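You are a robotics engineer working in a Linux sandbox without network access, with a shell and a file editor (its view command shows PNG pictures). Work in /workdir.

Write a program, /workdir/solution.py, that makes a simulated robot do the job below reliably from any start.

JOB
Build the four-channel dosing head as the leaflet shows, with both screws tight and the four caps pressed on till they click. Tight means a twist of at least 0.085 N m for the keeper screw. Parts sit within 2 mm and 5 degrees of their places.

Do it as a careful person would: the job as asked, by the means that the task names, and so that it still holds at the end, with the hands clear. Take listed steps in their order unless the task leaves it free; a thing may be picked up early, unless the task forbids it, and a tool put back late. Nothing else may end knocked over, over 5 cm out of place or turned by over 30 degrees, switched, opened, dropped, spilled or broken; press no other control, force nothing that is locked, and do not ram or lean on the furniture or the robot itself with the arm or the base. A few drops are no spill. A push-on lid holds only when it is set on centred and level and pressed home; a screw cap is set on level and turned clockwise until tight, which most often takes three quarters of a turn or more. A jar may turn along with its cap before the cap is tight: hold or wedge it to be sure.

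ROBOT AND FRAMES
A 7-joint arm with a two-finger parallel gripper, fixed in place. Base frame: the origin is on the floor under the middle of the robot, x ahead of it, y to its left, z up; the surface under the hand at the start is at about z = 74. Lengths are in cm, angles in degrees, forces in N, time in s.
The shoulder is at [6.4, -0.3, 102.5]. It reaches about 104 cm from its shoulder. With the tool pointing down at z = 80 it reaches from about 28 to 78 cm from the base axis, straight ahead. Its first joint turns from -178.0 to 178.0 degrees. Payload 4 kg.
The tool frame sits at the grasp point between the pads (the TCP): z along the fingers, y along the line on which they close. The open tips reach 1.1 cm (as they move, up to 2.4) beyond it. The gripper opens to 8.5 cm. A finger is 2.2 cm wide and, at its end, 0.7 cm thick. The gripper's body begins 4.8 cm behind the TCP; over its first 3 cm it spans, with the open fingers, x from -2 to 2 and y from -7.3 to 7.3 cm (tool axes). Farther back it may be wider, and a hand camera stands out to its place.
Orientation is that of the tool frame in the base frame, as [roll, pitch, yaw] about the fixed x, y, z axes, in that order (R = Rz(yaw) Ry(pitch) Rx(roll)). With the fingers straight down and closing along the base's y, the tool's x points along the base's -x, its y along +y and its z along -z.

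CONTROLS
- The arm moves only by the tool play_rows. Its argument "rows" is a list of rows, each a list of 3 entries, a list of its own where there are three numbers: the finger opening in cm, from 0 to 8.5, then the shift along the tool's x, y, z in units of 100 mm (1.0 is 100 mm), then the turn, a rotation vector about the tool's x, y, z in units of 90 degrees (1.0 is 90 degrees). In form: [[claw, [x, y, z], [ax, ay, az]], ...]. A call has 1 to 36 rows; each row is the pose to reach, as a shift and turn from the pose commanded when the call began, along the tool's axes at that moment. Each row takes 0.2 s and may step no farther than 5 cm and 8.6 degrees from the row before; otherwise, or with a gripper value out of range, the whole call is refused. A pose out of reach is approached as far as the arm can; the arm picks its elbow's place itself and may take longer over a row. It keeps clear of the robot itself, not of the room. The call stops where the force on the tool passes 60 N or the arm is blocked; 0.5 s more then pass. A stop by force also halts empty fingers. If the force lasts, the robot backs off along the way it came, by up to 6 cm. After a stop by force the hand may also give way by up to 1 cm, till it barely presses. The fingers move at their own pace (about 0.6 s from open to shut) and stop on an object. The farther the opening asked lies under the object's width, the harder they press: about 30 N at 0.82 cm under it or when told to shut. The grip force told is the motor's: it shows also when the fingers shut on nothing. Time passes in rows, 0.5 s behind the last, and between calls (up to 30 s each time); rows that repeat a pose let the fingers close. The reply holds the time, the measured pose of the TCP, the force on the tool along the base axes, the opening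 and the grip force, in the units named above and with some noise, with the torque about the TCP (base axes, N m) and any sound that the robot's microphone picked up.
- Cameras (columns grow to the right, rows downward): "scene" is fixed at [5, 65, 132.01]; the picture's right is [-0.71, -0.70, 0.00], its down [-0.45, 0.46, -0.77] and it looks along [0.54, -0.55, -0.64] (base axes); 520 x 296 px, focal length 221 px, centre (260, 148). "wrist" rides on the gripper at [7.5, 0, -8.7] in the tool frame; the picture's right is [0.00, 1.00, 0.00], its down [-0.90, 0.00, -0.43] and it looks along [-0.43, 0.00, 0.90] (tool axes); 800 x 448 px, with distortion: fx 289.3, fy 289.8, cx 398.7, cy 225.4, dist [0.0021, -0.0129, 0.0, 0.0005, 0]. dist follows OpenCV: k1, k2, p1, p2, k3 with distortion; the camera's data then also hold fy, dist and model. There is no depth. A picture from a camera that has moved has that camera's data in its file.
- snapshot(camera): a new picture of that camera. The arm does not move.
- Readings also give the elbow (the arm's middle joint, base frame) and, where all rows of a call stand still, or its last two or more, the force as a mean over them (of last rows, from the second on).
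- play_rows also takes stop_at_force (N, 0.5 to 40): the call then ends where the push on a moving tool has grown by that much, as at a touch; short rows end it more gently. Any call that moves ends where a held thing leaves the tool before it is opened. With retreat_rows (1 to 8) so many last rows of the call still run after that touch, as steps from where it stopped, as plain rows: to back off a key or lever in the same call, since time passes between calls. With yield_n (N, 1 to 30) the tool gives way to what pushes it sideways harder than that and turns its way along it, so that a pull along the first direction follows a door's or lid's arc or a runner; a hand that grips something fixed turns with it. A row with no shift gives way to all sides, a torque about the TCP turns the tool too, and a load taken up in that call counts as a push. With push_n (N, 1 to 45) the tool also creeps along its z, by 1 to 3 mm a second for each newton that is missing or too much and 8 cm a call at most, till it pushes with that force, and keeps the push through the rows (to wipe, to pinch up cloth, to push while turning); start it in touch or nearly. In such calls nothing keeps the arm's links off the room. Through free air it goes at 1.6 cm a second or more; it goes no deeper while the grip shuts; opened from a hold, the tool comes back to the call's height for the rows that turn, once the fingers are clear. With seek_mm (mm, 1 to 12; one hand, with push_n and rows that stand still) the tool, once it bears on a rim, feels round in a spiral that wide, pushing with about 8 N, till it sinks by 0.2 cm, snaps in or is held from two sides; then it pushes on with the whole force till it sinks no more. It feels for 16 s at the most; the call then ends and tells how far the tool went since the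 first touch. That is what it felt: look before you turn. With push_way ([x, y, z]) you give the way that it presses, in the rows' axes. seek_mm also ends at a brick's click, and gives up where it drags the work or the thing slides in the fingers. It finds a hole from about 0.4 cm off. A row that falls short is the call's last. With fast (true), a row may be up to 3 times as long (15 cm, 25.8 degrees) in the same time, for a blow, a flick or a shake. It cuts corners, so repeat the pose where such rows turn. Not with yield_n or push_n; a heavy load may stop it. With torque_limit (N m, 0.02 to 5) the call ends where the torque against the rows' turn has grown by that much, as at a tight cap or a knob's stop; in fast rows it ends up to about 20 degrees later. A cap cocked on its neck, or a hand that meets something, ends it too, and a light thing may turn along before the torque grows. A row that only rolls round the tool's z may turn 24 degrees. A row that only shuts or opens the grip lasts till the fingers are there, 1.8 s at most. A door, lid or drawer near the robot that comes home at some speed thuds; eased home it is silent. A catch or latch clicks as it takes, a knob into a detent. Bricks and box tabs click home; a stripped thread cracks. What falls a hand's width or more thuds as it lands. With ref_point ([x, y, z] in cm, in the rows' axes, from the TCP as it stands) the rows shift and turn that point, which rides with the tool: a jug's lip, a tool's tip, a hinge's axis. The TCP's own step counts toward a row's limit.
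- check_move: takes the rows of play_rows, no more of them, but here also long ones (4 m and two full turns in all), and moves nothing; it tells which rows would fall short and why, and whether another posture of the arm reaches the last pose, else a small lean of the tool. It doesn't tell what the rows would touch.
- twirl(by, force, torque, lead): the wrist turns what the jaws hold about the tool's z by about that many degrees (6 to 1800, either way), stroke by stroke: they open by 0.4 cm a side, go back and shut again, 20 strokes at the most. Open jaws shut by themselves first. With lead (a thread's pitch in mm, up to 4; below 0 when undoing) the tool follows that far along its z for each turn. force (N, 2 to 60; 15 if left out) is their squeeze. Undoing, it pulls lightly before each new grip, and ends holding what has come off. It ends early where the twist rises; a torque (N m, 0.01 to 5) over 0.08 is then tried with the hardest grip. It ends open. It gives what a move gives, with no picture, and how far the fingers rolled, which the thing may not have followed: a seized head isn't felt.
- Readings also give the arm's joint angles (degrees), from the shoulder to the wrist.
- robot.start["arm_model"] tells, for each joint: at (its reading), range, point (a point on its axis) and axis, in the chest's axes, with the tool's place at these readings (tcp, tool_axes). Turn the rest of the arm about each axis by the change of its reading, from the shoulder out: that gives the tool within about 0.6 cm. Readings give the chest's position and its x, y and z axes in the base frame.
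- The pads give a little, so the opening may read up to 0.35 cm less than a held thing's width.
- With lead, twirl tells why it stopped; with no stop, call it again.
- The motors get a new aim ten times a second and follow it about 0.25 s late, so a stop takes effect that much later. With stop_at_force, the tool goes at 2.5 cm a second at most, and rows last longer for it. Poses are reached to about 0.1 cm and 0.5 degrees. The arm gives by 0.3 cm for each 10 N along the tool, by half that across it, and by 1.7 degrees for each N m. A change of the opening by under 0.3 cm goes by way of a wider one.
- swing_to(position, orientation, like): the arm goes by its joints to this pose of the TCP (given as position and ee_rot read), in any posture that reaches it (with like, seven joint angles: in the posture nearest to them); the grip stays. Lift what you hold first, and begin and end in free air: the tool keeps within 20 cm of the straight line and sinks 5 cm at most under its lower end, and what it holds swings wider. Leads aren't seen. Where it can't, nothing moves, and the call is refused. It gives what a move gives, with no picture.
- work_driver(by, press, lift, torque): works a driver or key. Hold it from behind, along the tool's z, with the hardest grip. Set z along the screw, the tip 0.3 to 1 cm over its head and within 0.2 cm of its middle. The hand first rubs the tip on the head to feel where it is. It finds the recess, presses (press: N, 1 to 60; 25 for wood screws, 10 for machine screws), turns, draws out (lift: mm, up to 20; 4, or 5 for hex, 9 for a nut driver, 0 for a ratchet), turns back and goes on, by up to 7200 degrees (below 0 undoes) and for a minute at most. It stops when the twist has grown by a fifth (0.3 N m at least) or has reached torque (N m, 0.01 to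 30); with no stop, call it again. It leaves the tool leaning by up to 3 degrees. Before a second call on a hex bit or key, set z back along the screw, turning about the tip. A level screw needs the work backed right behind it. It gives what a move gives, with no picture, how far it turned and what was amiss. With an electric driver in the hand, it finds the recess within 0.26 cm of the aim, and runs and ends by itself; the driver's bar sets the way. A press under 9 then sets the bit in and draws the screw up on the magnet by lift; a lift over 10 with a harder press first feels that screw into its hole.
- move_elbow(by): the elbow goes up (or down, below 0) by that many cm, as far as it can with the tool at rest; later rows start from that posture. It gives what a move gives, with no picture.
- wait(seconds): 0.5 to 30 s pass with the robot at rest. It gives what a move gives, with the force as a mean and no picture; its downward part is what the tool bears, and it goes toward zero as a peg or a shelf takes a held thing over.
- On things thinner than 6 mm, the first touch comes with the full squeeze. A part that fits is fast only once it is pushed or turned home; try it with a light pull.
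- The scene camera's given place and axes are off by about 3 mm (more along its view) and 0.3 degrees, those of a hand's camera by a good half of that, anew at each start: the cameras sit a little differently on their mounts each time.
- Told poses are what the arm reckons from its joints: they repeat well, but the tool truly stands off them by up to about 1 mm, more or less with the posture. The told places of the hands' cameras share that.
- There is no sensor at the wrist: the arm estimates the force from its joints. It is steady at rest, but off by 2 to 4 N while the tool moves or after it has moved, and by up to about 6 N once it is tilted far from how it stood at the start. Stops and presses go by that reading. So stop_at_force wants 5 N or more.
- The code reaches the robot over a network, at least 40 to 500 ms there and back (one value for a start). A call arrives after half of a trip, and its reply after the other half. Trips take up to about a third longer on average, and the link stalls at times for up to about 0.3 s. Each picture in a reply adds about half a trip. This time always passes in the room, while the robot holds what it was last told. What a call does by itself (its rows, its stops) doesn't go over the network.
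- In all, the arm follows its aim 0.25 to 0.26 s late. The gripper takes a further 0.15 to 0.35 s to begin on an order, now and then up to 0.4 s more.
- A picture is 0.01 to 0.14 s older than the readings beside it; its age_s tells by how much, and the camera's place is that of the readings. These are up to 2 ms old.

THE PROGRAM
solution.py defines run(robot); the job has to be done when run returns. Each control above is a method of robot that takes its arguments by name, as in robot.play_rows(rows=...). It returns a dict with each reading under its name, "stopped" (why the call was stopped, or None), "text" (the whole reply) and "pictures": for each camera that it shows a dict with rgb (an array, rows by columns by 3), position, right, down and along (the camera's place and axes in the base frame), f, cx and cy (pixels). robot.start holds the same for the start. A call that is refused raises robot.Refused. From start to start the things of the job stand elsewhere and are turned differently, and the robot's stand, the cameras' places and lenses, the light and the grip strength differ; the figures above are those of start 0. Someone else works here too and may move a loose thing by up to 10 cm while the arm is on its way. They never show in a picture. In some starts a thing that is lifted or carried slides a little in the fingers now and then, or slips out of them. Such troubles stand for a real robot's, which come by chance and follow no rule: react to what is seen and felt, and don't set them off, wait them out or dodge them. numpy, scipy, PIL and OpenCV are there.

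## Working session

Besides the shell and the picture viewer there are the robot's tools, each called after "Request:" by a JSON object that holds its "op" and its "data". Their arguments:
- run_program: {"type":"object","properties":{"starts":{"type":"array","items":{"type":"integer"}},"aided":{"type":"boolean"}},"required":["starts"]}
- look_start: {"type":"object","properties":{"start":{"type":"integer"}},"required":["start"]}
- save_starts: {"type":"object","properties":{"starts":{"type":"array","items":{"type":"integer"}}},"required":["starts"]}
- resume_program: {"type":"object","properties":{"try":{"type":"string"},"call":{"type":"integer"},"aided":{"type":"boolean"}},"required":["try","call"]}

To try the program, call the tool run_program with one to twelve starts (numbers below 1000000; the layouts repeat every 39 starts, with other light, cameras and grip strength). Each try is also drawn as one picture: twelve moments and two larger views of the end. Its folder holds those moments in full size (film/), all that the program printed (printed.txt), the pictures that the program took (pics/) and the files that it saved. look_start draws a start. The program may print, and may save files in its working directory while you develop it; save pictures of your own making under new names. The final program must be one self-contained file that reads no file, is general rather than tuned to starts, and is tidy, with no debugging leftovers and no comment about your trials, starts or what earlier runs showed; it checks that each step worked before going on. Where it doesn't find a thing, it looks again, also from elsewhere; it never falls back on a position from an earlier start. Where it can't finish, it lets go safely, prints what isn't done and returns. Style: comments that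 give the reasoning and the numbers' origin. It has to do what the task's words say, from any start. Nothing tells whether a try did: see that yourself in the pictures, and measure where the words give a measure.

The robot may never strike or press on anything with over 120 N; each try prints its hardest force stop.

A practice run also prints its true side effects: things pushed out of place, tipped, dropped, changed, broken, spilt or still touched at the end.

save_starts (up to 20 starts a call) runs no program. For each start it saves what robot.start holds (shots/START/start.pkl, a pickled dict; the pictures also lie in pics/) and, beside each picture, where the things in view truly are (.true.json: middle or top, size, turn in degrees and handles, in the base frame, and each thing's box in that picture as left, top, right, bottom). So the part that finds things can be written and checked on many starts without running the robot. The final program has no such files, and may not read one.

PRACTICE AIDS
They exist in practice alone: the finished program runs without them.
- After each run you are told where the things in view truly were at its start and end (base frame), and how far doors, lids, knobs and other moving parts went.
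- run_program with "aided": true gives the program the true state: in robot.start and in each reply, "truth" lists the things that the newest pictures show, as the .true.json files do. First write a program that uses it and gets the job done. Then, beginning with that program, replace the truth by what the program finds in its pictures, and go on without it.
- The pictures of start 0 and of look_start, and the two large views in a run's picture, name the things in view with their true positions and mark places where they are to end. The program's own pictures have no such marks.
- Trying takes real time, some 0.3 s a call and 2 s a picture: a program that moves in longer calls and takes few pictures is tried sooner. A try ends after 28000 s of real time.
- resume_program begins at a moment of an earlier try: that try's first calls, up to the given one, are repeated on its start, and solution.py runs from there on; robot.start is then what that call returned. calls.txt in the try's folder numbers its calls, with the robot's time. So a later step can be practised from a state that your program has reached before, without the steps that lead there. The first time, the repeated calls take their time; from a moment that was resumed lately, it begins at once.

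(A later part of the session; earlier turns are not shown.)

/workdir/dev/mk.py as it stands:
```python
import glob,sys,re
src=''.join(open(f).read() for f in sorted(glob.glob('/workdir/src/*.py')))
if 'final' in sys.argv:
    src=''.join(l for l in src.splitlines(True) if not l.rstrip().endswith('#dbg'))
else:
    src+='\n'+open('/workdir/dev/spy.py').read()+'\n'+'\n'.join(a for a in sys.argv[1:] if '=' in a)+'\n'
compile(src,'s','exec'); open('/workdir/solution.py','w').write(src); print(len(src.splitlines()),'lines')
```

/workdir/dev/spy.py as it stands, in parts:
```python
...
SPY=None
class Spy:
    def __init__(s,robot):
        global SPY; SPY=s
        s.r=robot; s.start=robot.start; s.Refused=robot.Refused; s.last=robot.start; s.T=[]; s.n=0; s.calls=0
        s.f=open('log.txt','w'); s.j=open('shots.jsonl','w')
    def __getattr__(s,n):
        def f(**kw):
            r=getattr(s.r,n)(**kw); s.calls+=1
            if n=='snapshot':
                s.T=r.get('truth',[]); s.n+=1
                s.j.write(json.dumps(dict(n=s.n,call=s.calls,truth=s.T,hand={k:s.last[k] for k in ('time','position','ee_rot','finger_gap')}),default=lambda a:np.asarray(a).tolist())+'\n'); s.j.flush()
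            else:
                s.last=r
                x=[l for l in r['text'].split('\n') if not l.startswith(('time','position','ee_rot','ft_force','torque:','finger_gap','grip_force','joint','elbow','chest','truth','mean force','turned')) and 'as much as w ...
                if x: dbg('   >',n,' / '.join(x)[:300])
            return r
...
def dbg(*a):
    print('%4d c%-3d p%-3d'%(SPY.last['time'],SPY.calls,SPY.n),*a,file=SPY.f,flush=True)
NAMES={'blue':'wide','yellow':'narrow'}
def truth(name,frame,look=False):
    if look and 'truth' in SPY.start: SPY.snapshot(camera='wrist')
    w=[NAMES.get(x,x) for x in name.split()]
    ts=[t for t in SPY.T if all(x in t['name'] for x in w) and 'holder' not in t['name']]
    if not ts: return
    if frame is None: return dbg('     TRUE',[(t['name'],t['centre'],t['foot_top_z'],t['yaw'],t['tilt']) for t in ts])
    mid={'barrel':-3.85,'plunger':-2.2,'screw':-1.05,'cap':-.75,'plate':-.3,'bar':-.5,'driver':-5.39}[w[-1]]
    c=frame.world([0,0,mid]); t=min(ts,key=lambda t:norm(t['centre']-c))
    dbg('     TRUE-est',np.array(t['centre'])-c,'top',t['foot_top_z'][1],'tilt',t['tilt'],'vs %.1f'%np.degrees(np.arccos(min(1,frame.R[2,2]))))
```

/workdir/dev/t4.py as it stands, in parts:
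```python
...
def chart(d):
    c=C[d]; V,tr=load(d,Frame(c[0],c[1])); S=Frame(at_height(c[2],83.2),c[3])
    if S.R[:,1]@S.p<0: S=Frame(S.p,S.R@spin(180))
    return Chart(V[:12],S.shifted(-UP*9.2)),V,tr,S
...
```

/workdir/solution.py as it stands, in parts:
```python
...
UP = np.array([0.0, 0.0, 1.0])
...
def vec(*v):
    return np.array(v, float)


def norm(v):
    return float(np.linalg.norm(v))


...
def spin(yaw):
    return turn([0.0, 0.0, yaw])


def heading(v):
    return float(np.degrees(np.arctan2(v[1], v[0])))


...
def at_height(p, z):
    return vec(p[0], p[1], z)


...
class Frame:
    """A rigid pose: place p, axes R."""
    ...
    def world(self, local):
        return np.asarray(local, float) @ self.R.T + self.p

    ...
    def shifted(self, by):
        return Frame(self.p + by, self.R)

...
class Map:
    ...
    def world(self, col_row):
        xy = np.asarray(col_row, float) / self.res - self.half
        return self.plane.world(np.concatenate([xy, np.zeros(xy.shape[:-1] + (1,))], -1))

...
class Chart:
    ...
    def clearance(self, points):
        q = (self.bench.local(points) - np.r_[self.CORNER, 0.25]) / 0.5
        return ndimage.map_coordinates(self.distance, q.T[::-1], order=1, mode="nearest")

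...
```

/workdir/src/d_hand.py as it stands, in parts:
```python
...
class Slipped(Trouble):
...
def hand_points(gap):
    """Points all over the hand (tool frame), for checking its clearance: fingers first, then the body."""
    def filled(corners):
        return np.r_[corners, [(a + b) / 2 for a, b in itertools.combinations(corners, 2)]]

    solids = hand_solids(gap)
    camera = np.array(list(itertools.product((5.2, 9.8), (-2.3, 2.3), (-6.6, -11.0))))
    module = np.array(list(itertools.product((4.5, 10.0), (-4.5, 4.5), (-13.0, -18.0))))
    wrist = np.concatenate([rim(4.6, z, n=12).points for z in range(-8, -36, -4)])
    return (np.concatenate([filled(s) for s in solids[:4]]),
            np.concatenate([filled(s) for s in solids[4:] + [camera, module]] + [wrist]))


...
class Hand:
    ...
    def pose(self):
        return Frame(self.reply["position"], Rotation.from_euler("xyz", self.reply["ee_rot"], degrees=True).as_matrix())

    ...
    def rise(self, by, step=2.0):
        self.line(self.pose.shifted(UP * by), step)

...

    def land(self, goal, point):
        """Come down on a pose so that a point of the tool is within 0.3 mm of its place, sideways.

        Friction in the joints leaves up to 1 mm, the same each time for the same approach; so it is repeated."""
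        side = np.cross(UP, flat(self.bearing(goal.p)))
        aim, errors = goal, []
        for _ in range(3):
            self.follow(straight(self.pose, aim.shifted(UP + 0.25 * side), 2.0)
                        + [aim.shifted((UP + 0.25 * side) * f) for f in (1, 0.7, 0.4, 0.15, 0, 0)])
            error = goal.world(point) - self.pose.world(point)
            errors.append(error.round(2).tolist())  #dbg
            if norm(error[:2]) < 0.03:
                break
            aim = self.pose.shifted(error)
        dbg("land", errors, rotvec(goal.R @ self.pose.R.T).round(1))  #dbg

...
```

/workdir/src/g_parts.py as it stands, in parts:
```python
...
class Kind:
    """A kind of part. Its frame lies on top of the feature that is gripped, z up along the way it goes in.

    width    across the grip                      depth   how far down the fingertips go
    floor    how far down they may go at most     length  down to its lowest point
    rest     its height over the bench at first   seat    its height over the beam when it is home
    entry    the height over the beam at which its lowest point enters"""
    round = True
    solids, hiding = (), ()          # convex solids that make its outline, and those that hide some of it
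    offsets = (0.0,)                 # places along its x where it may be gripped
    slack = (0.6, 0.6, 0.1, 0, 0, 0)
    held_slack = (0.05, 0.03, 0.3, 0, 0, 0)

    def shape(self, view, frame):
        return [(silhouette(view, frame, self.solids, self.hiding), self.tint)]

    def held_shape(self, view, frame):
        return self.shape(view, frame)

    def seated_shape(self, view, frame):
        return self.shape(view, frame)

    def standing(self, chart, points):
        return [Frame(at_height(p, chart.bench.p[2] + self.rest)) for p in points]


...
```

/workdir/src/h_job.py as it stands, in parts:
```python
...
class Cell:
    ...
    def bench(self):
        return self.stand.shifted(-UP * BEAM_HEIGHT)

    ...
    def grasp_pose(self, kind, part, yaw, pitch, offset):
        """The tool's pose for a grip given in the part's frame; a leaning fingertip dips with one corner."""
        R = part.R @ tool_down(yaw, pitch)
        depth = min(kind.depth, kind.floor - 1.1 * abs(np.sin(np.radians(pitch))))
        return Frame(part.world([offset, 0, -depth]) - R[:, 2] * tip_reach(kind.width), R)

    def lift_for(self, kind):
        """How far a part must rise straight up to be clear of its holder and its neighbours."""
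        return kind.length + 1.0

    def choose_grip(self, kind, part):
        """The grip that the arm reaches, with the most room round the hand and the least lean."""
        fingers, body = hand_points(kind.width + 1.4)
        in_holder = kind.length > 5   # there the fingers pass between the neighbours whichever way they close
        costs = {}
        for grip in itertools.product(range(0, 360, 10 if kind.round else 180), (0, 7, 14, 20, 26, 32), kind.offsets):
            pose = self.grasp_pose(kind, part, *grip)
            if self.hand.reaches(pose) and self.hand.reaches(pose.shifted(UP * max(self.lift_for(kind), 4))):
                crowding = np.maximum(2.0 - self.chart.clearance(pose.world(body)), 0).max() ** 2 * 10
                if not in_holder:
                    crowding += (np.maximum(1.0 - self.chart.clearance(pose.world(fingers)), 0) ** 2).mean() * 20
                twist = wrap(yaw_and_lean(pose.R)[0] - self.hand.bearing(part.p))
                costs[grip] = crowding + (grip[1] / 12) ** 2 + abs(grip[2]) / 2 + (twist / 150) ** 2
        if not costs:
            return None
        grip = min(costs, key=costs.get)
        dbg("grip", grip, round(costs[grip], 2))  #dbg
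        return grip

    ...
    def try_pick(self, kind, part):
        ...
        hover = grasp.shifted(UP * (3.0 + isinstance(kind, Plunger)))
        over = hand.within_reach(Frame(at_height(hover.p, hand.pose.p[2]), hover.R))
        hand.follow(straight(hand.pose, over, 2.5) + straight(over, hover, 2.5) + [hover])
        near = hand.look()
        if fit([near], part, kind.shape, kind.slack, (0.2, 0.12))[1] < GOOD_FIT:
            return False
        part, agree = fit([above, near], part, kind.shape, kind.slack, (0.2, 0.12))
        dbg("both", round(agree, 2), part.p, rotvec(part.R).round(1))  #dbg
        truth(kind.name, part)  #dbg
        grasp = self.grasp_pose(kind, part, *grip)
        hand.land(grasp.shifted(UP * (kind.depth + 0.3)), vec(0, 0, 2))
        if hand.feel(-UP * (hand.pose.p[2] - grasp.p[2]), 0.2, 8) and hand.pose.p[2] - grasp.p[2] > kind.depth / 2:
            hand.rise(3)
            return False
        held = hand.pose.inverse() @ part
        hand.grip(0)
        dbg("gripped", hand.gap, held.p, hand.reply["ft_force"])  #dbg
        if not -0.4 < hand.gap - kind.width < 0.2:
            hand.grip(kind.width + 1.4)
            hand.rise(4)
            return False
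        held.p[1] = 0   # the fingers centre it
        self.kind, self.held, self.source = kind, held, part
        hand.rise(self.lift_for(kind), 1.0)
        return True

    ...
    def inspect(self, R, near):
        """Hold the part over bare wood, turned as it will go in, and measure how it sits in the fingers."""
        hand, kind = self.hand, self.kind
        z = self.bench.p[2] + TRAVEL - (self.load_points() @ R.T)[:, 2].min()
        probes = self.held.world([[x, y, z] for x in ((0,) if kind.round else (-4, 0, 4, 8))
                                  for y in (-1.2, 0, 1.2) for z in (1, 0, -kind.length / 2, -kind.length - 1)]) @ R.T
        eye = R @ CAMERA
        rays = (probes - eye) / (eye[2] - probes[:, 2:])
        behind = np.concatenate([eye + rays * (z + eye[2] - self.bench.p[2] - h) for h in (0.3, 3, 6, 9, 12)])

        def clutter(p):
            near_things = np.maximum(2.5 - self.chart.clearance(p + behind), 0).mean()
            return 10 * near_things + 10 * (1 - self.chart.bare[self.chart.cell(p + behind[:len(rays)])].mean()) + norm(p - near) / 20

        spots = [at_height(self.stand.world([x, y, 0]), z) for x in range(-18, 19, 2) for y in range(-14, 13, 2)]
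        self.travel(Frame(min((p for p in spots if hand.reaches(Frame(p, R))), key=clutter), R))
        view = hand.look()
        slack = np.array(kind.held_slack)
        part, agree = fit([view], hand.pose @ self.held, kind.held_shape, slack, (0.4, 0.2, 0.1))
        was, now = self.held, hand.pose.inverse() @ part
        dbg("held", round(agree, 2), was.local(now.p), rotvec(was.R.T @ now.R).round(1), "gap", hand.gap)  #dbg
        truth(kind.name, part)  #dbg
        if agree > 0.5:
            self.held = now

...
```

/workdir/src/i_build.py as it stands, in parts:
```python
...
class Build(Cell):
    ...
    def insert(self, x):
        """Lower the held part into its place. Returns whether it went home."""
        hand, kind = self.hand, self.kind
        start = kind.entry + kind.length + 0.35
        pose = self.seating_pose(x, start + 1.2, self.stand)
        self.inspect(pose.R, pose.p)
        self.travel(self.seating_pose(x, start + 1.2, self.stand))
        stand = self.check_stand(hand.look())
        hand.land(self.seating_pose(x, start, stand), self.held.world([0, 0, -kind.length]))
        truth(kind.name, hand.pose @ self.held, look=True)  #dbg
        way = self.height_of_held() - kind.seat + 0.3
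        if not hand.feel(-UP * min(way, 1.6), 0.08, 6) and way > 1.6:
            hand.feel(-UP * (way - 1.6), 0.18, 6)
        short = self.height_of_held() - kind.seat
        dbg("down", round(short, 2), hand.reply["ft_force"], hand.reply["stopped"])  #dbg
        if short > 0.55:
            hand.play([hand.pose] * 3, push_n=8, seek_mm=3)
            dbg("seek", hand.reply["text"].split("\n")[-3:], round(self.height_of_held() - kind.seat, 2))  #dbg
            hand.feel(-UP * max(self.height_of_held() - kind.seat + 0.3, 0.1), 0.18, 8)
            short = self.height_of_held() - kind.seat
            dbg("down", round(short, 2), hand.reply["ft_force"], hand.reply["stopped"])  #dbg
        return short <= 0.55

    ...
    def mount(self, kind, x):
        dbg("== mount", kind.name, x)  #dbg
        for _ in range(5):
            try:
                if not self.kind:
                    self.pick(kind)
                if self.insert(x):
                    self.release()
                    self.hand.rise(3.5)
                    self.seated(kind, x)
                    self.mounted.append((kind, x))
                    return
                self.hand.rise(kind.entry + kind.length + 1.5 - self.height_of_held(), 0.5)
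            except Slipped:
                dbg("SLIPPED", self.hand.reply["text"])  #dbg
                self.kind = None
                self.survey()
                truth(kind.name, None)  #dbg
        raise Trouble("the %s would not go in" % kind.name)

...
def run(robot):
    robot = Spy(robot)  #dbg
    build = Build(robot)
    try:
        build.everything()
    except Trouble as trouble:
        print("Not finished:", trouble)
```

View /workdir/v/a.png

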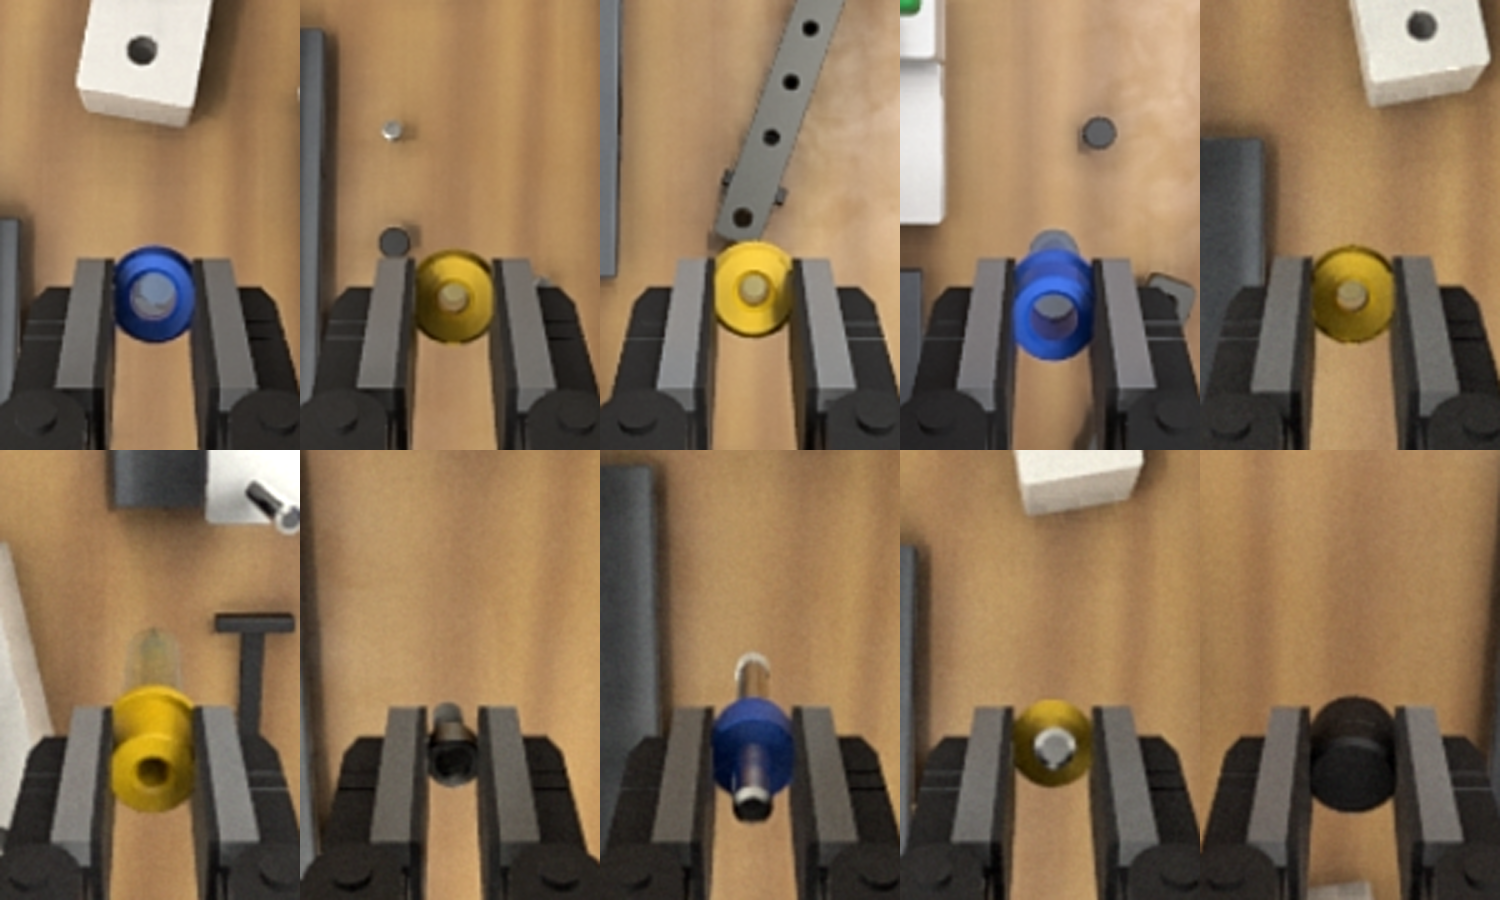

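```bash
cd /workdir; ls -l --time-style=full-iso runs/018_start2/{solution.py,film.png,log.txt} solution.py | cut -c30-; python - <<'E'
s=open('src/d_hand.py').read()
s=s.replace('''    return (np.concatenate([filled(s) for s in solids[:4]]),
            np.concatenate([filled(s) for s in solids[4:] + [camera, module]] + [wrist]))''','''    return (np.concatenate([filled(s) for s in solids[:6]]),
            np.concatenate([filled(s) for s in solids[6:] + [camera, module]] + [wrist]))''')
s=s.replace('''    def land(self, goal, point):''','''    def land(self, goal, point, tolerance=0.05):''').replace("within 0.3 mm of its place, sideways","within tolerance of its place, sideways")
s=s.replace("if norm(error[:2]) < 0.03:","if norm(error[:2]) < tolerance:").replace("aim = self.pose.shifted(error)","aim = Frame(self.pose.p + 0.6 * error, self.pose.R)")
open('src/d_hand.py','w').write(s)

s=open('src/g_parts.py').read()
s=s.replace('''    offsets = (0.0,)                 # places along its x where it may be gripped
''','''    offsets = (0.0,)                 # places along its x where it may be gripped
    pitches = (0, 7, 14, 20, 26, 32)  # how far the hand may lean about the fingers' closing line
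''').replace('''    offsets = (0.0,)
    slack = (0.6, 0.6, 0.1, 0, 0, 3)''','''    offsets, pitches = (0.0,), (0,)
    slack = (0.6, 0.6, 0.1, 0, 0, 3)''')
open('src/g_parts.py','w').write(s)

s=open('src/h_job.py').read()
s=s.replace("(0, 7, 14, 20, 26, 32), kind.offsets","kind.pitches, kind.offsets")
s=s.replace("np.maximum(2.0 - self.chart.clearance(pose.world(body)), 0).max() ** 2 * 10","np.maximum(1.5 - self.chart.clearance(pose.world(body)), 0).max() ** 2 * 10")
s=s.replace('''        truth(kind.name, part)  #dbg
        grasp = self.grasp_pose(kind, part, *grip)
        hand.land(grasp.shifted(UP * (kind.depth + 0.3)), vec(0, 0, 2))''','''        if kind.round:
            part = Frame(at_height(part.p, self.bench.p[2] + kind.rest), part.R)
        truth(kind.name, part)  #dbg
        grasp = self.grasp_pose(kind, part, *grip)
        hand.land(grasp.shifted(UP * (kind.depth + 0.3)), vec(0, 0, 2), 0.09)''')
s=s.replace('''        hand.rise(self.lift_for(kind), 1.0)
''','''        truth(kind.name, hand.pose @ held, look=True)  #dbg
        hand.rise(self.lift_for(kind), 1.0)
        truth(kind.name, hand.pose @ held, look=True)  #dbg
''')
s=s.replace('''        truth(kind.name, part)  #dbg
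        if agree > 0.5:
            self.held = now
''','''        truth(kind.name, hand.pose @ self.held)  #dbg
''')
s=s.replace('''        slack = np.array(kind.held_slack)
''','''        slack = (0.3, 0.1, 0, 0, 0, 0)
''')
open('src/h_job.py','w').write(s)

s=open('src/i_build.py').read()
s=s.replace('''            dbg("seek", hand.reply["text"].split("\\n")[-3:], round''','''            dbg("seek", round''')
s=s.replace('''hand.reply["ft_force"], hand.reply["stopped"])  #dbg''','''bool(hand.reply["stopped"]))  #dbg''')
s=s.replace('''                truth(kind.name, None)  #dbg
''','''                alltruth(kind.name)  #dbg
''')
s=s.replace('''        print("Not finished:", trouble)
''','''        print("Not finished:", trouble)
        dbg("GAVE UP", trouble)  #dbg
''')
open('src/i_build.py','w').write(s)

s=open('dev/spy.py').read()
s=s.replace("s.T=r.get('truth',[]); s.n+=1","s.T=r.get('truth',[]); s.n+=1; s.hist.append(s.T)").replace("s.T=[]; s.n=0","s.T=[]; s.hist=[]; s.n=0")
s=s.replace('''    dbg('     TRUE-est',np.array(t['centre'])-c,'top',t['foot_top_z'][1],'tilt',t['tilt'],'vs %.1f'%np.degrees(np.arccos(min(1,frame.R[2,2]))))''',
'''    R=Rotation.from_euler('xyz',SPY.last['ee_rot'],degrees=True).as_matrix(); e=spin(-heading(R[:,0]))@(np.array(t['centre'])-c)
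    dbg('     TRUE-est',e,'top',t['foot_top_z'][1],'tilt',t['tilt'],'vs %.1f'%np.degrees(np.arccos(min(1,frame.R[2,2]))),'BIG'*int(norm(e)>.3))
def alltruth(name):
    w=[NAMES.get(x,x) for x in name.split()]
    dbg('     ALL',{(tuple(t['centre']),tuple(t['foot_top_z']),t['yaw'],t['tilt']) for T in SPY.hist[-8:] for t in T if all(x in t['name'] for x in w) and 'holder' not in t['name']})''')
open('dev/spy.py','w').write(s)
E
python dev/mk.py SKIP_DRIVER=True
```

```text
566 1970-01-01 00:00:00.000000000 +0000 runs/018_start2/film.png
813 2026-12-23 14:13:47.635538262 +0000 runs/018_start2/log.txt
617 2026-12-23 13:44:43.077376928 +0000 runs/018_start2/solution.py
617 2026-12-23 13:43:52.233100022 +0000 solution.py
1323 lines
```

Request:
{"op": "run_program", "data": {"starts": [3,5,9,11,14,17,20,23], "aided": true}}

```text
start 3: the program ran to its end; ended at 842 s after 416 calls; force stops 0; side effects: none; picture: runs/019_start3/film.png
truly, at the start (base frame, cm): wide syringe barrel middle [57.8, 15.6, 78.2], turned -110.0 degrees; wide plunger middle [60.1, -27.4, 78.6], turned -89.0 degrees; narrow syringe barrel middle [60.4, 22.7, 78.2], turned -110.0 degrees; narrow plunger middle [60.0, -19.8, 78.6], turned -89.0 degrees; narrow syringe barrel middle [59.1, 19.2, 78.2], turned -110.0 degrees; narrow plunger middle [60.0, -23.6, 78.6], turned -89.0 degrees; wide syringe barrel middle [56.6, 12.0, 78.2], turned -110.0 degrees; wide plunger middle [60.1, -31.2, 78.6], turned -89.0 degrees; keeper plate middle [42.6, 20.4, 75.2], turned 132.0 degrees; drive bar middle [35.1, -18.0, 75.7], turned -94.0 degrees; retaining cap middle [50.8, -44.0, 74.7], turned 104.0 degrees; retaining cap middle [29.5, -1.5, 74.7], turned 53.0 degrees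; retaining cap middle [50.9, -49.4, 74.7], turned 75.0 degrees; retaining cap middle [56.2, -40.1, 74.7], turned -166.0 degrees; keeper screw middle [42.6, -26.0, 75.0], turned -40.0 degrees; keeper screw middle [62.2, -10.1, 75.0], turned 159.0 degrees
truly, at the end (base frame, cm): keeper plate middle [48.4, -10.0, 83.8], turned 90.0 degrees; drive bar middle [48.5, -10.0, 86.6], turned -90.0 degrees; retaining cap middle [48.4, -11.5, 87.9], turned 174.0 degrees; retaining cap middle [48.5, -5.5, 87.9], turned 32.0 degrees; retaining cap middle [48.5, -14.5, 87.9], turned -133.0 degrees; retaining cap middle [48.5, -8.5, 87.9], turned 144.0 degrees; head stand middle [48.5, -10.0, 81.8], turned -90.0 degrees; plunger holder middle [60.0, -25.5, 75.9], turned -89.0 degrees; plate rest middle [35.1, -18.0, 74.6], turned -94.0 degrees; green hex driver middle [44.5, -40.6, 79.7], turned 7.0 degrees; screw holder middle [44.1, -36.6, 75.7], turned -83.0 degrees; plate rest middle [49.9, 12.7, 74.6], turned -101.0 degrees; leaflet middle [81.8, -5.2, 87.3], turned -89.0 degrees; barrel holder middle [58.5, 17.4, 76.5], turned -110.0 degrees

start 5: the program ran to its end; ended at 609 s after 286 calls; force stops 0; side effects: head plunger is still touched; picture: runs/019_start5/film.png
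truly, at the start (base frame, cm): wide syringe barrel middle [34.8, 61.5, 78.2], turned -70.0 degrees; wide plunger middle [70.7, 29.7, 78.6], turned -45.0 degrees; narrow syringe barrel middle [32.1, 68.6, 78.2], turned -70.0 degrees; narrow plunger middle [65.3, 35.0, 78.6], turned -45.0 degrees; narrow syringe barrel middle [33.5, 65.1, 78.2], turned -70.0 degrees; narrow plunger middle [68.0, 32.3, 78.6], turned -45.0 degrees; wide syringe barrel middle [36.1, 57.9, 78.2], turned -70.0 degrees; keeper plate middle [27.3, 43.7, 75.0], turned 46.0 degrees; drive bar middle [33.5, 27.9, 75.7], turned -42.0 degrees; retaining cap middle [35.1, 19.2, 74.7], turned -44.0 degrees; retaining cap middle [59.2, 10.2, 74.7], turned -173.0 degrees; green hex driver middle [52.9, 13.0, 79.7], turned 36.0 degrees; screw holder middle [50.6, 16.3, 75.7], turned -54.0 degrees
truly, at the end (base frame, cm): wide syringe barrel middle [48.1, 34.7, 81.0], turned 2.0 degrees; wide plunger middle [41.7, 41.1, 83.8], turned 41.0 degrees; narrow plunger middle [43.9, 38.9, 83.8], turned 98.0 degrees; narrow syringe barrel middle [46.0, 36.8, 81.0], turned 172.0 degrees; narrow plunger middle [45.9, 37.1, 91.2], turned -121.0 degrees; wide syringe barrel middle [41.8, 41.0, 81.0], turned -169.0 degrees; wide plunger middle [73.4, 27.0, 78.6], turned -45.0 degrees; keeper plate middle [45.0, 37.9, 83.8], turned -45.0 degrees; drive bar middle [33.5, 27.9, 75.7], turned -42.0 degrees; retaining cap middle [35.1, 19.2, 74.7], turned -44.0 degrees; retaining cap middle [69.6, 20.0, 74.7], turned 66.0 degrees; retaining cap middle [59.2, 10.2, 74.7], turned -173.0 degrees; keeper screw middle [49.8, 33.0, 84.2], turned 103.0 degrees; keeper screw middle [40.0, 42.7, 84.2], turned -57.0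 degrees; head stand middle [44.9, 37.8, 81.8], turned -45.0 degrees; plate rest middle [33.5, 27.9, 74.6], turned -42.0 degrees
Not finished: the yellow plunger would not go in

start 9: the program ran to its end; ended at 887 s after 483 calls; force stops 0; side effects: none; picture: runs/019_start9/film.png
truly, at the start (base frame, cm): wide syringe barrel middle [39.3, 62.5, 78.2], turned -51.0 degrees; wide plunger middle [74.7, 28.9, 78.6], turned -42.0 degrees; narrow syringe barrel middle [34.5, 68.4, 78.2], turned -51.0 degrees; narrow syringe barrel middle [36.9, 65.5, 78.2], turned -51.0 degrees; narrow plunger middle [71.9, 31.4, 78.6], turned -42.0 degrees; wide syringe barrel middle [41.7, 59.5, 78.2], turned -51.0 degrees; wide plunger middle [77.6, 26.4, 78.6], turned -42.0 degrees; keeper plate middle [20.6, 58.7, 75.5], turned -96.0 degrees; drive bar middle [35.1, 36.0, 75.7], turned -32.0 degrees; retaining cap middle [74.4, 20.6, 74.7], turned -54.0 degrees; keeper screw middle [37.2, 50.3, 75.0], turned 0.0 degrees; plate rest middle [24.0, 53.6, 74.6], turned -70.0 degrees; plate rest middle [35.1, 36.0, 74.6], turned -32.0 degrees; head stand middle [48.4, 41.4, 81.8], turned -45.0 degrees; barrel holder middle [38.1, 64.0, 76.5], turned -51.0 degrees
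truly, at the end (base frame, cm): keeper plate middle [48.5, 41.4, 83.8], turned 135.0 degrees; drive bar middle [48.4, 41.4, 86.6], turned -45.0 degrees; retaining cap middle [51.6, 38.3, 87.9], turned 117.0 degrees; retaining cap middle [49.5, 40.4, 87.9], turned -131.0 degrees; retaining cap middle [47.4, 42.5, 87.9], turned 144.0 degrees; retaining cap middle [45.3, 44.6, 87.9], turned -78.0 degrees; head stand middle [48.5, 41.4, 81.8], turned -45.0 degrees; green hex driver middle [63.2, 22.8, 79.7], turned 45.0 degrees; screw holder middle [60.5, 25.7, 75.7], turned -45.0 degrees; plate rest middle [35.1, 36.1, 74.6], turned -32.0 degrees; leaflet middle [72.3, 56.5, 87.3], turned -45.0 degrees; plunger holder middle [73.3, 30.2, 75.9], turned -42.0 degrees; barrel holder middle [38.1, 64.0, 76.5], turned -51.0 degrees; plate rest middle [24.2, 53.7, 74.6], turned -70.0 degrees

start 11: the program ran to its end; ended at 292 s after 157 calls; force stops 0; side effects: none; picture: runs/019_start11/film.png
truly, at the start (base frame, cm): wide syringe barrel middle [41.8, 51.5, 78.2], turned -46.0 degrees; narrow syringe barrel middle [36.6, 57.0, 78.2], turned -46.0 degrees; narrow plunger middle [63.2, 26.6, 78.6], turned -45.0 degrees; narrow syringe barrel middle [39.2, 54.2, 78.2], turned -46.0 degrees; narrow plunger middle [65.9, 23.9, 78.6], turned -45.0 degrees; wide syringe barrel middle [44.4, 48.7, 78.2], turned -46.0 degrees; keeper plate middle [20.7, 47.3, 75.1], turned -128.0 degrees; drive bar middle [39.8, 20.0, 75.7], turned -37.0 degrees; retaining cap middle [47.6, 6.3, 74.7], turned 150.0 degrees; retaining cap middle [53.8, 43.5, 74.7], turned 2.0 degrees; retaining cap middle [51.3, 0.6, 74.7], turned -120.0 degrees; keeper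 screw middle [60.4, 32.1, 75.0], turned 14.0 degrees; green hex driver middle [61.7, 5.8, 79.7], turned 64.0 degrees; screw holder middle [58.1, 7.7, 75.7], turned -26.0 degrees; plate rest middle [39.8, 20.0, 74.6], turned -37.0 degrees
truly, at the end (base frame, cm): wide plunger middle [68.5, 21.2, 78.6], turned -45.0 degrees; narrow syringe barrel middle [45.9, 29.7, 81.0], turned 29.0 degrees; narrow plunger middle [63.2, 26.6, 78.6], turned -45.0 degrees; narrow plunger middle [65.9, 23.9, 78.6], turned -45.0 degrees; wide syringe barrel middle [54.7, 35.2, 74.8], turned -15.0 degrees; wide plunger middle [71.2, 18.5, 78.6], turned -45.0 degrees; keeper plate middle [20.7, 47.3, 75.1], turned -128.0 degrees; drive bar middle [39.8, 20.0, 75.7], turned -37.0 degrees; retaining cap middle [47.6, 6.3, 74.7], turned 150.0 degrees; retaining cap middle [53.8, 43.5, 74.7], turned 2.0 degrees; retaining cap middle [51.3, 0.6, 74.7], turned -120.0 degrees; retaining cap middle [70.5, 11.5, 74.7], turned 122.0 degrees; keeper screw middle [71.7, 25.9, 75.0], turned 112.0 degrees; keeper screw middle [60.4, 32.1, 75.0], turned 14.0 degrees; green hex driver middle [61.7, 5.8, 79.7], turned 64.0 degrees; plunger holder middle [67.2, 22.6, 75.9], turned -45.0 degrees
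Not finished: no blue barrel could be found and picked up

start 14: the program ran to its end; ended at 780 s after 427 calls; force stops 0; side effects: none; picture: runs/019_start14/film.png
truly, at the start (base frame, cm): wide syringe barrel middle [56.6, 15.8, 78.2], turned -97.0 degrees; wide plunger middle [56.5, -34.6, 78.6], turned -103.0 degrees; narrow syringe barrel middle [57.5, 23.3, 78.2], turned -97.0 degrees; narrow plunger middle [58.2, -27.2, 78.6], turned -103.0 degrees; narrow syringe barrel middle [57.0, 19.5, 78.2], turned -97.0 degrees; narrow plunger middle [57.3, -30.9, 78.6], turned -103.0 degrees; wide syringe barrel middle [56.1, 12.0, 78.2], turned -97.0 degrees; wide plunger middle [55.6, -38.3, 78.6], turned -103.0 degrees; keeper plate middle [35.5, 29.9, 74.3], turned -98.0 degrees; drive bar middle [38.4, 3.7, 75.7], turned -86.0 degrees; retaining cap middle [58.0, -14.0, 74.7], turned 112.0 degrees; retaining cap middle [36.8, -28.6, 74.7], turned -88.0 degrees; retaining cap middle [38.4, -16.3, 74.7], turned -40.0 degrees; retaining cap middle [32.8, -20.8, 74.7], turned 114.0 degrees; keeper screw middle [33.2, -17.0, 75.0], turned -168.0 degrees; keeper screw middle [59.7, -4.1, 75.0], turned 34.0 degrees
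truly, at the end (base frame, cm): keeper plate middle [48.4, -5.0, 83.8], turned 90.0 degrees; drive bar middle [48.4, -5.0, 86.6], turned 90.0 degrees; retaining cap middle [48.4, -6.4, 87.9], turned -138.0 degrees; retaining cap middle [48.5, -0.5, 87.9], turned -179.0 degrees; retaining cap middle [48.4, -3.5, 87.9], turned -90.0 degrees; retaining cap middle [48.4, -9.4, 87.9], turned -82.0 degrees; head stand middle [48.5, -5.0, 81.8], turned -90.0 degrees; green hex driver middle [45.5, -34.1, 79.7], turned 14.0 degrees; plate rest middle [38.4, 3.7, 74.6], turned -86.0 degrees; screw holder middle [44.7, -30.2, 75.7], turned -76.0 degrees; plunger holder middle [56.9, -32.7, 75.9], turned -103.0 degrees; leaflet middle [76.7, 5.5, 87.3], turned -98.0 degrees; barrel holder middle [56.8, 17.6, 76.5], turned -97.0 degrees; plate rest middle [47.0, 17.5, 74.6], turned -90.0 degrees

start 17: the program ran to its end; ended at 807 s after 430 calls; force stops 0; side effects: none; picture: runs/019_start17/film.png
truly, at the start (base frame, cm): wide syringe barrel middle [32.7, 57.5, 78.2], turned -25.0 degrees; wide plunger middle [67.9, 20.6, 78.6], turned -77.0 degrees; narrow syringe barrel middle [25.9, 60.7, 78.2], turned -25.0 degrees; narrow syringe barrel middle [29.3, 59.1, 78.2], turned -25.0 degrees; wide syringe barrel middle [36.2, 55.9, 78.2], turned -25.0 degrees; wide plunger middle [68.8, 16.9, 78.6], turned -77.0 degrees; keeper plate middle [19.4, 38.0, 74.3], turned 12.0 degrees; drive bar middle [33.1, 23.2, 75.7], turned -62.0 degrees; retaining cap middle [56.2, 7.3, 74.7], turned -16.0 degrees; retaining cap middle [53.1, 44.6, 74.7], turned 79.0 degrees; retaining cap middle [63.1, 13.8, 74.7], turned -94.0 degrees; retaining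 cap middle [41.6, 13.3, 74.7], turned 64.0 degrees; keeper screw middle [46.6, 15.2, 75.0], turned 47.0 degrees; keeper screw middle [57.8, 43.9, 75.0], turned -143.0 degrees; green hex driver middle [59.3, 31.9, 79.7], turned 50.0 degrees; plate rest middle [33.1, 23.2, 74.6], turned -62.0 degrees
truly, at the end (base frame, cm): keeper plate middle [41.5, 34.3, 83.8], turned -45.0 degrees; drive bar middle [41.4, 34.3, 86.6], turned 135.0 degrees; retaining cap middle [40.4, 35.4, 87.9], turned -72.0 degrees; retaining cap middle [44.6, 31.1, 87.9], turned 124.0 degrees; retaining cap middle [38.2, 37.5, 87.9], turned -155.0 degrees; retaining cap middle [42.5, 33.2, 87.9], turned 170.0 degrees; green hex driver middle [59.3, 31.9, 79.7], turned 50.0 degrees; head stand middle [41.4, 34.3, 81.8], turned -45.0 degrees; screw holder middle [56.3, 34.6, 75.7], turned -40.0 degrees; plate rest middle [33.1, 23.2, 74.6], turned -62.0 degrees; plunger holder middle [67.5, 22.5, 75.9], turned -77.0 degrees; leaflet middle [61.2, 58.0, 87.3], turned -43.0 degrees; plate rest middle [24.4, 49.1, 74.6], turned -45.0 degrees; barrel holder middle [31.0, 58.3, 76.5], turned -25.0 degrees

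start 20: the program ran to its end; ended at 634 s after 320 calls; force stops 0; side effects: none; picture: runs/019_start20/film.png
truly, at the start (base frame, cm): wide syringe barrel middle [60.1, 49.4, 78.2], turned -99.0 degrees; wide plunger middle [59.5, 4.0, 78.6], turned -86.0 degrees; narrow syringe barrel middle [61.3, 56.9, 78.2], turned -99.0 degrees; narrow plunger middle [58.9, 11.6, 78.6], turned -86.0 degrees; narrow syringe barrel middle [60.7, 53.1, 78.2], turned -99.0 degrees; narrow plunger middle [59.2, 7.8, 78.6], turned -86.0 degrees; wide syringe barrel middle [59.5, 45.6, 78.2], turned -99.0 degrees; wide plunger middle [59.7, 0.2, 78.6], turned -86.0 degrees; keeper plate middle [44.2, 48.1, 75.1], turned -25.0 degrees; drive bar middle [35.7, 25.7, 75.7], turned -94.0 degrees; retaining cap middle [33.8, -6.7, 74.7], turned 24.0 degrees; retaining cap middle [59.3, -10.3, 74.7], turned 34.0 degrees; retaining cap middle [29.2, 13.0, 74.7], turned -99.0 degrees; keeper screw middle [58.2, 19.6, 75.0], turned -31.0 degrees; keeper screw middle [72.1, 8.2, 75.0], turned 40.0 degrees; green hex driver middle [35.0, 1.3, 79.7], turned -7.0 degrees
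truly, at the end (base frame, cm): wide syringe barrel middle [48.6, 29.5, 81.0], turned -40.0 degrees; wide plunger middle [59.5, 4.0, 78.6], turned -86.0 degrees; narrow syringe barrel middle [48.6, 26.5, 81.0], turned -17.0 degrees; narrow plunger middle [48.6, 26.6, 83.8], turned 114.0 degrees; narrow syringe barrel middle [48.5, 23.5, 81.0], turned 126.0 degrees; narrow plunger middle [53.4, 23.6, 76.0], turned -95.0 degrees; wide syringe barrel middle [48.5, 20.5, 81.0], turned 126.0 degrees; wide plunger middle [48.6, 29.5, 83.8], turned -9.0 degrees; keeper plate middle [48.6, 25.0, 83.8], turned -90.0 degrees; drive bar middle [35.7, 25.7, 75.7], turned -94.0 degrees; retaining cap middle [33.8, -6.7, 74.7], turned 24.0 degrees; retaining cap middle [59.3, -10.3, 74.7], turned 34.0 degrees; retaining cap middle [77.3, 3.9, 74.7], turned -34.0 degrees; retaining cap middle [29.2, 13.0, 74.7], turned -99.0 degrees; keeper screw middle [48.5, 31.9, 84.2], turned -137.0 degrees; plunger holder middle [59.3, 5.9, 75.9], turned -86.0 degrees
Not finished: no yellow plunger could be found and picked up

start 23: the program ran to its end; ended at 821 s after 427 calls; force stops 1, the hardest at 60 N; side effects: none; picture: runs/019_start23/film.png
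truly, at the start (base frame, cm): wide syringe barrel middle [57.7, 27.2, 78.2], turned -75.0 degrees; wide plunger middle [60.0, -22.9, 78.6], turned -55.0 degrees; narrow syringe barrel middle [55.7, 34.5, 78.2], turned -75.0 degrees; narrow plunger middle [55.6, -16.7, 78.6], turned -55.0 degrees; narrow syringe barrel middle [56.7, 30.9, 78.2], turned -75.0 degrees; narrow plunger middle [57.8, -19.8, 78.6], turned -55.0 degrees; wide syringe barrel middle [58.7, 23.5, 78.2], turned -75.0 degrees; wide plunger middle [62.2, -26.0, 78.6], turned -55.0 degrees; keeper plate middle [44.2, 32.7, 74.9], turned 103.0 degrees; drive bar middle [35.8, 1.5, 75.7], turned -76.0 degrees; retaining cap middle [58.7, -33.7, 74.7], turned -108.0 degrees; retaining cap middle [44.6, -31.5, 74.7], turned -82.0 degrees; retaining cap middle [35.0, -22.6, 74.7], turned 158.0 degrees; retaining cap middle [29.5, -3.7, 74.7], turned 70.0 degrees; keeper screw middle [44.8, -8.6, 75.0], turned -113.0 degrees; keeper screw middle [34.2, -13.3, 75.0], turned -164.0 degrees
truly, at the end (base frame, cm): keeper plate middle [48.4, 5.0, 83.8], turned -90.0 degrees; drive bar middle [48.4, 5.0, 86.6], turned -90.0 degrees; retaining cap middle [48.4, 6.5, 87.9], turned -137.0 degrees; retaining cap middle [48.4, 0.6, 87.9], turned 57.0 degrees; retaining cap middle [48.4, 9.5, 87.9], turned 108.0 degrees; retaining cap middle [48.4, 3.5, 87.9], turned 99.0 degrees; head stand middle [48.5, 5.0, 81.8], turned -90.0 degrees; green hex driver middle [45.0, -21.7, 79.7], turned 9.0 degrees; plate rest middle [35.9, 1.5, 74.6], turned -76.0 degrees; screw holder middle [44.5, -17.7, 75.7], turned -81.0 degrees; plunger holder middle [58.9, -21.3, 75.9], turned -55.0 degrees; leaflet middle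 [80.2, 7.6, 87.3], turned -88.0 degrees; plate rest middle [47.2, 27.5, 74.6], turned -92.0 degrees; barrel holder middle [57.2, 29.0, 76.5], turned -75.0 degrees
```

```bash
cd /workdir/runs; for s in 3 5 9 11 14 17 20 23; do echo "#### $s"; grep -E "BIG|SLIP|ALL|GAVE|  > |seek|gripped 0\.0|above 0\.[0-5]" 019_start$s/log.txt | grep -v "heard: snap$" | sed 's/the commanded pose.*//' | cut -c1-190 | head -24; done
```

```text
#### 3
 267 c121 p48       TRUE-est [ 0.08  0.01 -0.31] top 76.4 tilt 8 vs 7.0 BIG
 338 c158 p63       TRUE-est [ 0.14  0.02 -0.27] top 85.8 tilt 1 vs 0.2 BIG
 601 c294 p112      TRUE-est [-0.01 -0.14 -0.29] top 88.0 tilt 0 vs 0.0 BIG
 625 c306 p117      TRUE-est [ 0.01 -0.01 -0.43] top 92.4 tilt 1 vs 0.2 BIG
 630 c310 p119      TRUE-est [ 0.01  0.07 -0.4 ] top 90.9 tilt 1 vs 0.3 BIG
#### 5
 157 c73  p29       TRUE-est [-0.01  0.07 -0.36] top 84.9 tilt 0 vs 0.0 BIG
 244 c113 p44     > play_rows the tool went since the first touch: [-0.1, -0.11, 0.01] / stopped in row 3: it sank and bears again, or is held from two sides; 
 244 c113 p44  seek 0.07
 285 c135 p52     > play_rows the tool went since the first touch: [-0.09, -0.24, -1.4] / stopped in row 3: it sank and bears again, or is held from two sides; 
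 285 c135 p52  seek 0.16
 355 c179 p69       TRUE-est [ 0.01 -0.14 -0.4 ] top 85.2 tilt 0 vs 0.0 BIG
 398 c201 p77       TRUE-est [-0.04  0.1  -0.39] top 88.0 tilt 0 vs 0.0 BIG
 479 c242 p92     > play_rows the tool went since the first touch: [0.38, -0.45, -1.89] / stopped in row 3: it sank and bears again, or is held from two sides; 
 479 c242 p92  seek 3.16
 511 c253 p95     > play_rows the tool went since the first touch: [0.46, -0.24, -2.46] / stopped in row 3: it sank and bears again, or is held from two sides; 
 511 c253 p95  seek 2.68
 539 c264 p98     > play_rows the tool went since the first touch: [0.22, -0.68, -1.87] / stopped in row 3: it sank and bears again, or is held from two sides; 
 539 c264 p98  seek 3.09
 551 c272 p101      TRUE-est [-0.17 -0.02  0.31] top 94.0 tilt 5 vs 0.0 BIG
 572 c274 p101    > play_rows the tool went since the first touch: [0.15, -0.02, -0.17]
 572 c274 p101 seek 4.75
 578 c278 p102      TRUE-est [-0.11 -0.09  0.39] top 100.4 tilt 7 vs 0.2 BIG
 583 c282 p104      TRUE-est [-0.04 -0.02  0.41] top 94.2 tilt 7 vs 0.2 BIG
 605 c284 p104    > play_rows the tool went since the first touch: [0.14, 0.15, -0.16]
 605 c284 p104 seek 4.58
 608 c286 p104 GAVE UP the yellow plunger would not go in
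#### 9
 147 c73  p28     > play_rows the tool went since the first touch: [0.02, -0.17, -1.87] / stopped in row 3: it sank and bears again, or is held from two sides; 
 147 c73  p28  seek 0.02
 209 c99  p36     > play_rows the tool went since the first touch: [0.03, 0.01, -0.03]
 209 c99  p36  seek 0.02
 213 c103 p37       TRUE-est [ 0.13 -0.07 -0.41] top 84.9 tilt 0 vs 0.0 BIG
 229 c113 p41       TRUE-est [ 0.06  0.01 -0.37] top 90.4 tilt 1 vs 0.1 BIG
 234 c115 p42       TRUE-est [-0.04 -0.03 -0.4 ] top 98.8 tilt 1 vs 0.1 BIG
 239 c119 p44       TRUE-est [ 0.02  0.01 -0.41] top 90.9 tilt 1 vs 0.3 BIG
 252 c124 p45       TRUE-est [ 0.09 -0.06 -0.28] top 84.9 tilt 0 vs 0.0 BIG
 268 c131 p47  gripped 0.0 [ 0.01 -0.02  1.8 ] [0.4, -1.0, 4.6]
 400 c211 p79       TRUE-est [ 0.12 -0.08 -0.26] top 85.2 tilt 0 vs 0.0 BIG
 447 c230 p86     > play_rows the tool went since the first touch: [-0.28, 0.16, -0.35]
 447 c230 p86  seek 4.96
 512 c264 p97     > play_rows the tool went since the first touch: [0.13, -0.26, -2.88] / stopped in row 3: it sank and bears again, or is held from two sides; 
 512 c264 p97  seek 0.03
 610 c321 p118    > play_rows heard: thud
 610 c321 p118 SLIPPED time: 610.5
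 635 c337 p126      ALL {((52.8, 19.8, 74.5), (74.0, 75.0), -40.0, 0)}
 709 c379 p141    > play_rows the tool went since the first touch: [-0.01, 0.03, -0.08] / heard: snap / stopped in row 3: it sank and bears again, or is held from two sides; 
 709 c379 p141 seek -0.01
 871 c474 p175    > play_rows the tool went since the first touch: [0.0, -0.07, -0.08] / heard: snap / stopped in row 3: it sank and bears again, or is held from two sides; 
 871 c474 p175 seek -0.0
#### 11
 214 c108 p41     > play_rows heard: thud / stopped in row 17: the held thing left the tool; 
 216 c109 p41  SLIPPED time: 216.3
 240 c125 p49       ALL {((41.7, 33.9, 81.0), (77.2, 84.9), -151.0, 0), ((54.7, 35.2, 74.8), (73.4, 76.2), -15.0, 87)}
 292 c157 p65  GAVE UP no blue barrel could be found and picked up
#### 14
 704 c383 p138    > play_rows heard: thud / stopped in row 17: the held thing left the tool; 
 706 c384 p138 SLIPPED time: 706.1
 729 c400 p146      ALL {((48.4, -3.5, 87.9), (87.1, 88.6), -90.0, 0), ((39.8, -19.2, 74.7), (74.0, 75.5), 168.0, 0), ((48.4, -6.4, 87.9), (87.1, 88.6), -138.0, 0), ((48.5, -0.5, 87.9), (87.
#### 17
 128 c51  p20     > play_rows the tool went since the first touch: [-0.04, -0.05, 0.0]
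 128 c51  p20  seek 0.04
 173 c75  p28     > play_rows the tool went since the first touch: [-0.03, 0.01, -4.36] / stopped in row 3: it sank and bears again, or is held from two sides; 
 173 c75  p28  seek 0.01
 218 c100 p37       TRUE-est [ 0.02 -0.03 -0.33] top 84.9 tilt 0 vs 0.0 BIG
 280 c134 p49     > play_rows heard: thud / stopped in row 9: the held thing left the tool; 
 281 c135 p49  SLIPPED time: 281.9
 306 c151 p57       ALL {((18.9, 40.9, 74.3), (74.0, 74.6), 11.0, 180)}
 548 c284 p105      TRUE-est [ 0.03  0.07 -0.43] top 88.0 tilt 0 vs 0.0 BIG
 590 c306 p113      TRUE-est [-0.01 -0.04 -0.39] top 88.0 tilt 0 vs 0.0 BIG
 626 c325 p120    > play_rows the tool went since the first touch: [-0.01, 0.04, -3.25] / stopped in row 3: it sank and bears again, or is held from two sides; 
 626 c325 p120 seek 0.14
#### 20
 120 c49  p20     > play_rows the tool went since the first touch: [-0.03, 0.01, 0.0] / stopped in row 3: it sank and bears again, or is held from two sides; 
 120 c49  p20  seek 0.04
 205 c94  p36     > play_rows the tool went since the first touch: [-0.05, -0.24, -2.56] / stopped in row 3: it sank and bears again, or is held from two sides; 
 205 c94  p36  seek 1.76
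 255 c118 p44     > play_rows the tool went since the first touch: [-0.14, -0.17, -4.33] / stopped in row 3: it sank and bears again, or is held from two sides; 
 255 c118 p44  seek 0.01
 275 c129 p47  gripped 0.0 [0.04 0.01 1.82] [-0.2, 1.4, 2.4]
 357 c165 p62     > play_rows the tool went since the first touch: [-0.17, -0.15, -0.05]
 357 c165 p62  seek 0.14
 401 c189 p70     > play_rows the tool went since the first touch: [-0.17, -0.25, -0.79] / stopped in row 3: it sank and bears again, or is held from two sides; 
 401 c189 p70  seek 0.05
 521 c254 p94     > play_rows the tool went since the first touch: [-0.07, -0.02, -5.15] / stopped in row 3: it sank and bears again, or is held from two sides; 
 521 c254 p94  seek -0.09
 548 c271 p100    > play_rows heard: thud / stopped in row 8: the held thing left the tool; 
 550 c272 p100 SLIPPED time: 550.2
 577 c288 p108      ALL {((53.4, 23.6, 76.0), (73.9, 78.1), -95.0, 75), ((48.6, 26.6, 83.8), (79.6, 88.0), 114.0, 0)}
 634 c320 p124 GAVE UP no yellow plunger could be found and picked up
#### 23
 277 c132 p51     > play_rows stops so far: 1, the hardest at 60 N / stopped in row 3: the force on the tool passed its limit at 60 N (the readings are from after the stop); 
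 277 c132 p51  gripped 0.0 [-0.04 -0.15  2.06] [0.0, -0.6, -1.9]
 279 c133 p51     > play_rows stops so far: 1, the hardest at 60 N
 280 c134 p51     > play_rows stops so far: 1, the hardest at 60 N
 285 c135 p51     > play_rows stops so far: 1, the hardest at 60 N
 288 c137 p52     > play_rows stops so far: 1, the hardest at 60 N
 291 c139 p53     > play_rows stops so far: 1, the hardest at 60 N
 294 c141 p54     > play_rows stops so far: 1, the hardest at 60 N
 297 c143 p55     > play_rows stops so far: 1, the hardest at 60 N
 301 c145 p56     > play_rows stops so far: 1, the hardest at 60 N
 304 c147 p57     > play_rows stops so far: 1, the hardest at 60 N
 306 c149 p58     > play_rows stops so far: 1, the hardest at 60 N
 318 c151 p59     > play_rows stops so far: 1, the hardest at 60 N
 320 c153 p60     > play_rows stops so far: 1, the hardest at 60 N
 323 c155 p61     > play_rows stops so far: 1, the hardest at 60 N
 324 c156 p61     > play_rows stops so far: 1, the hardest at 60 N
 326 c157 p61     > play_rows stops so far: 1, the hardest at 60 N
 327 c159 p62     > play_rows stops so far: 1, the hardest at 60 N
 335 c161 p63     > play_rows stops so far: 1, the hardest at 60 N
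 338 c163 p64     > play_rows stops so far: 1, the hardest at 60 N
 341 c165 p65     > play_rows stops so far: 1, the hardest at 60 N
 343 c166 p65     > play_rows stops so far: 1, the hardest at 60 N
 348 c168 p66     > play_rows stops so far: 1, the hardest at 60 N
 349 c169 p66     > play_rows stops so far: 1, the hardest at 60 N
```

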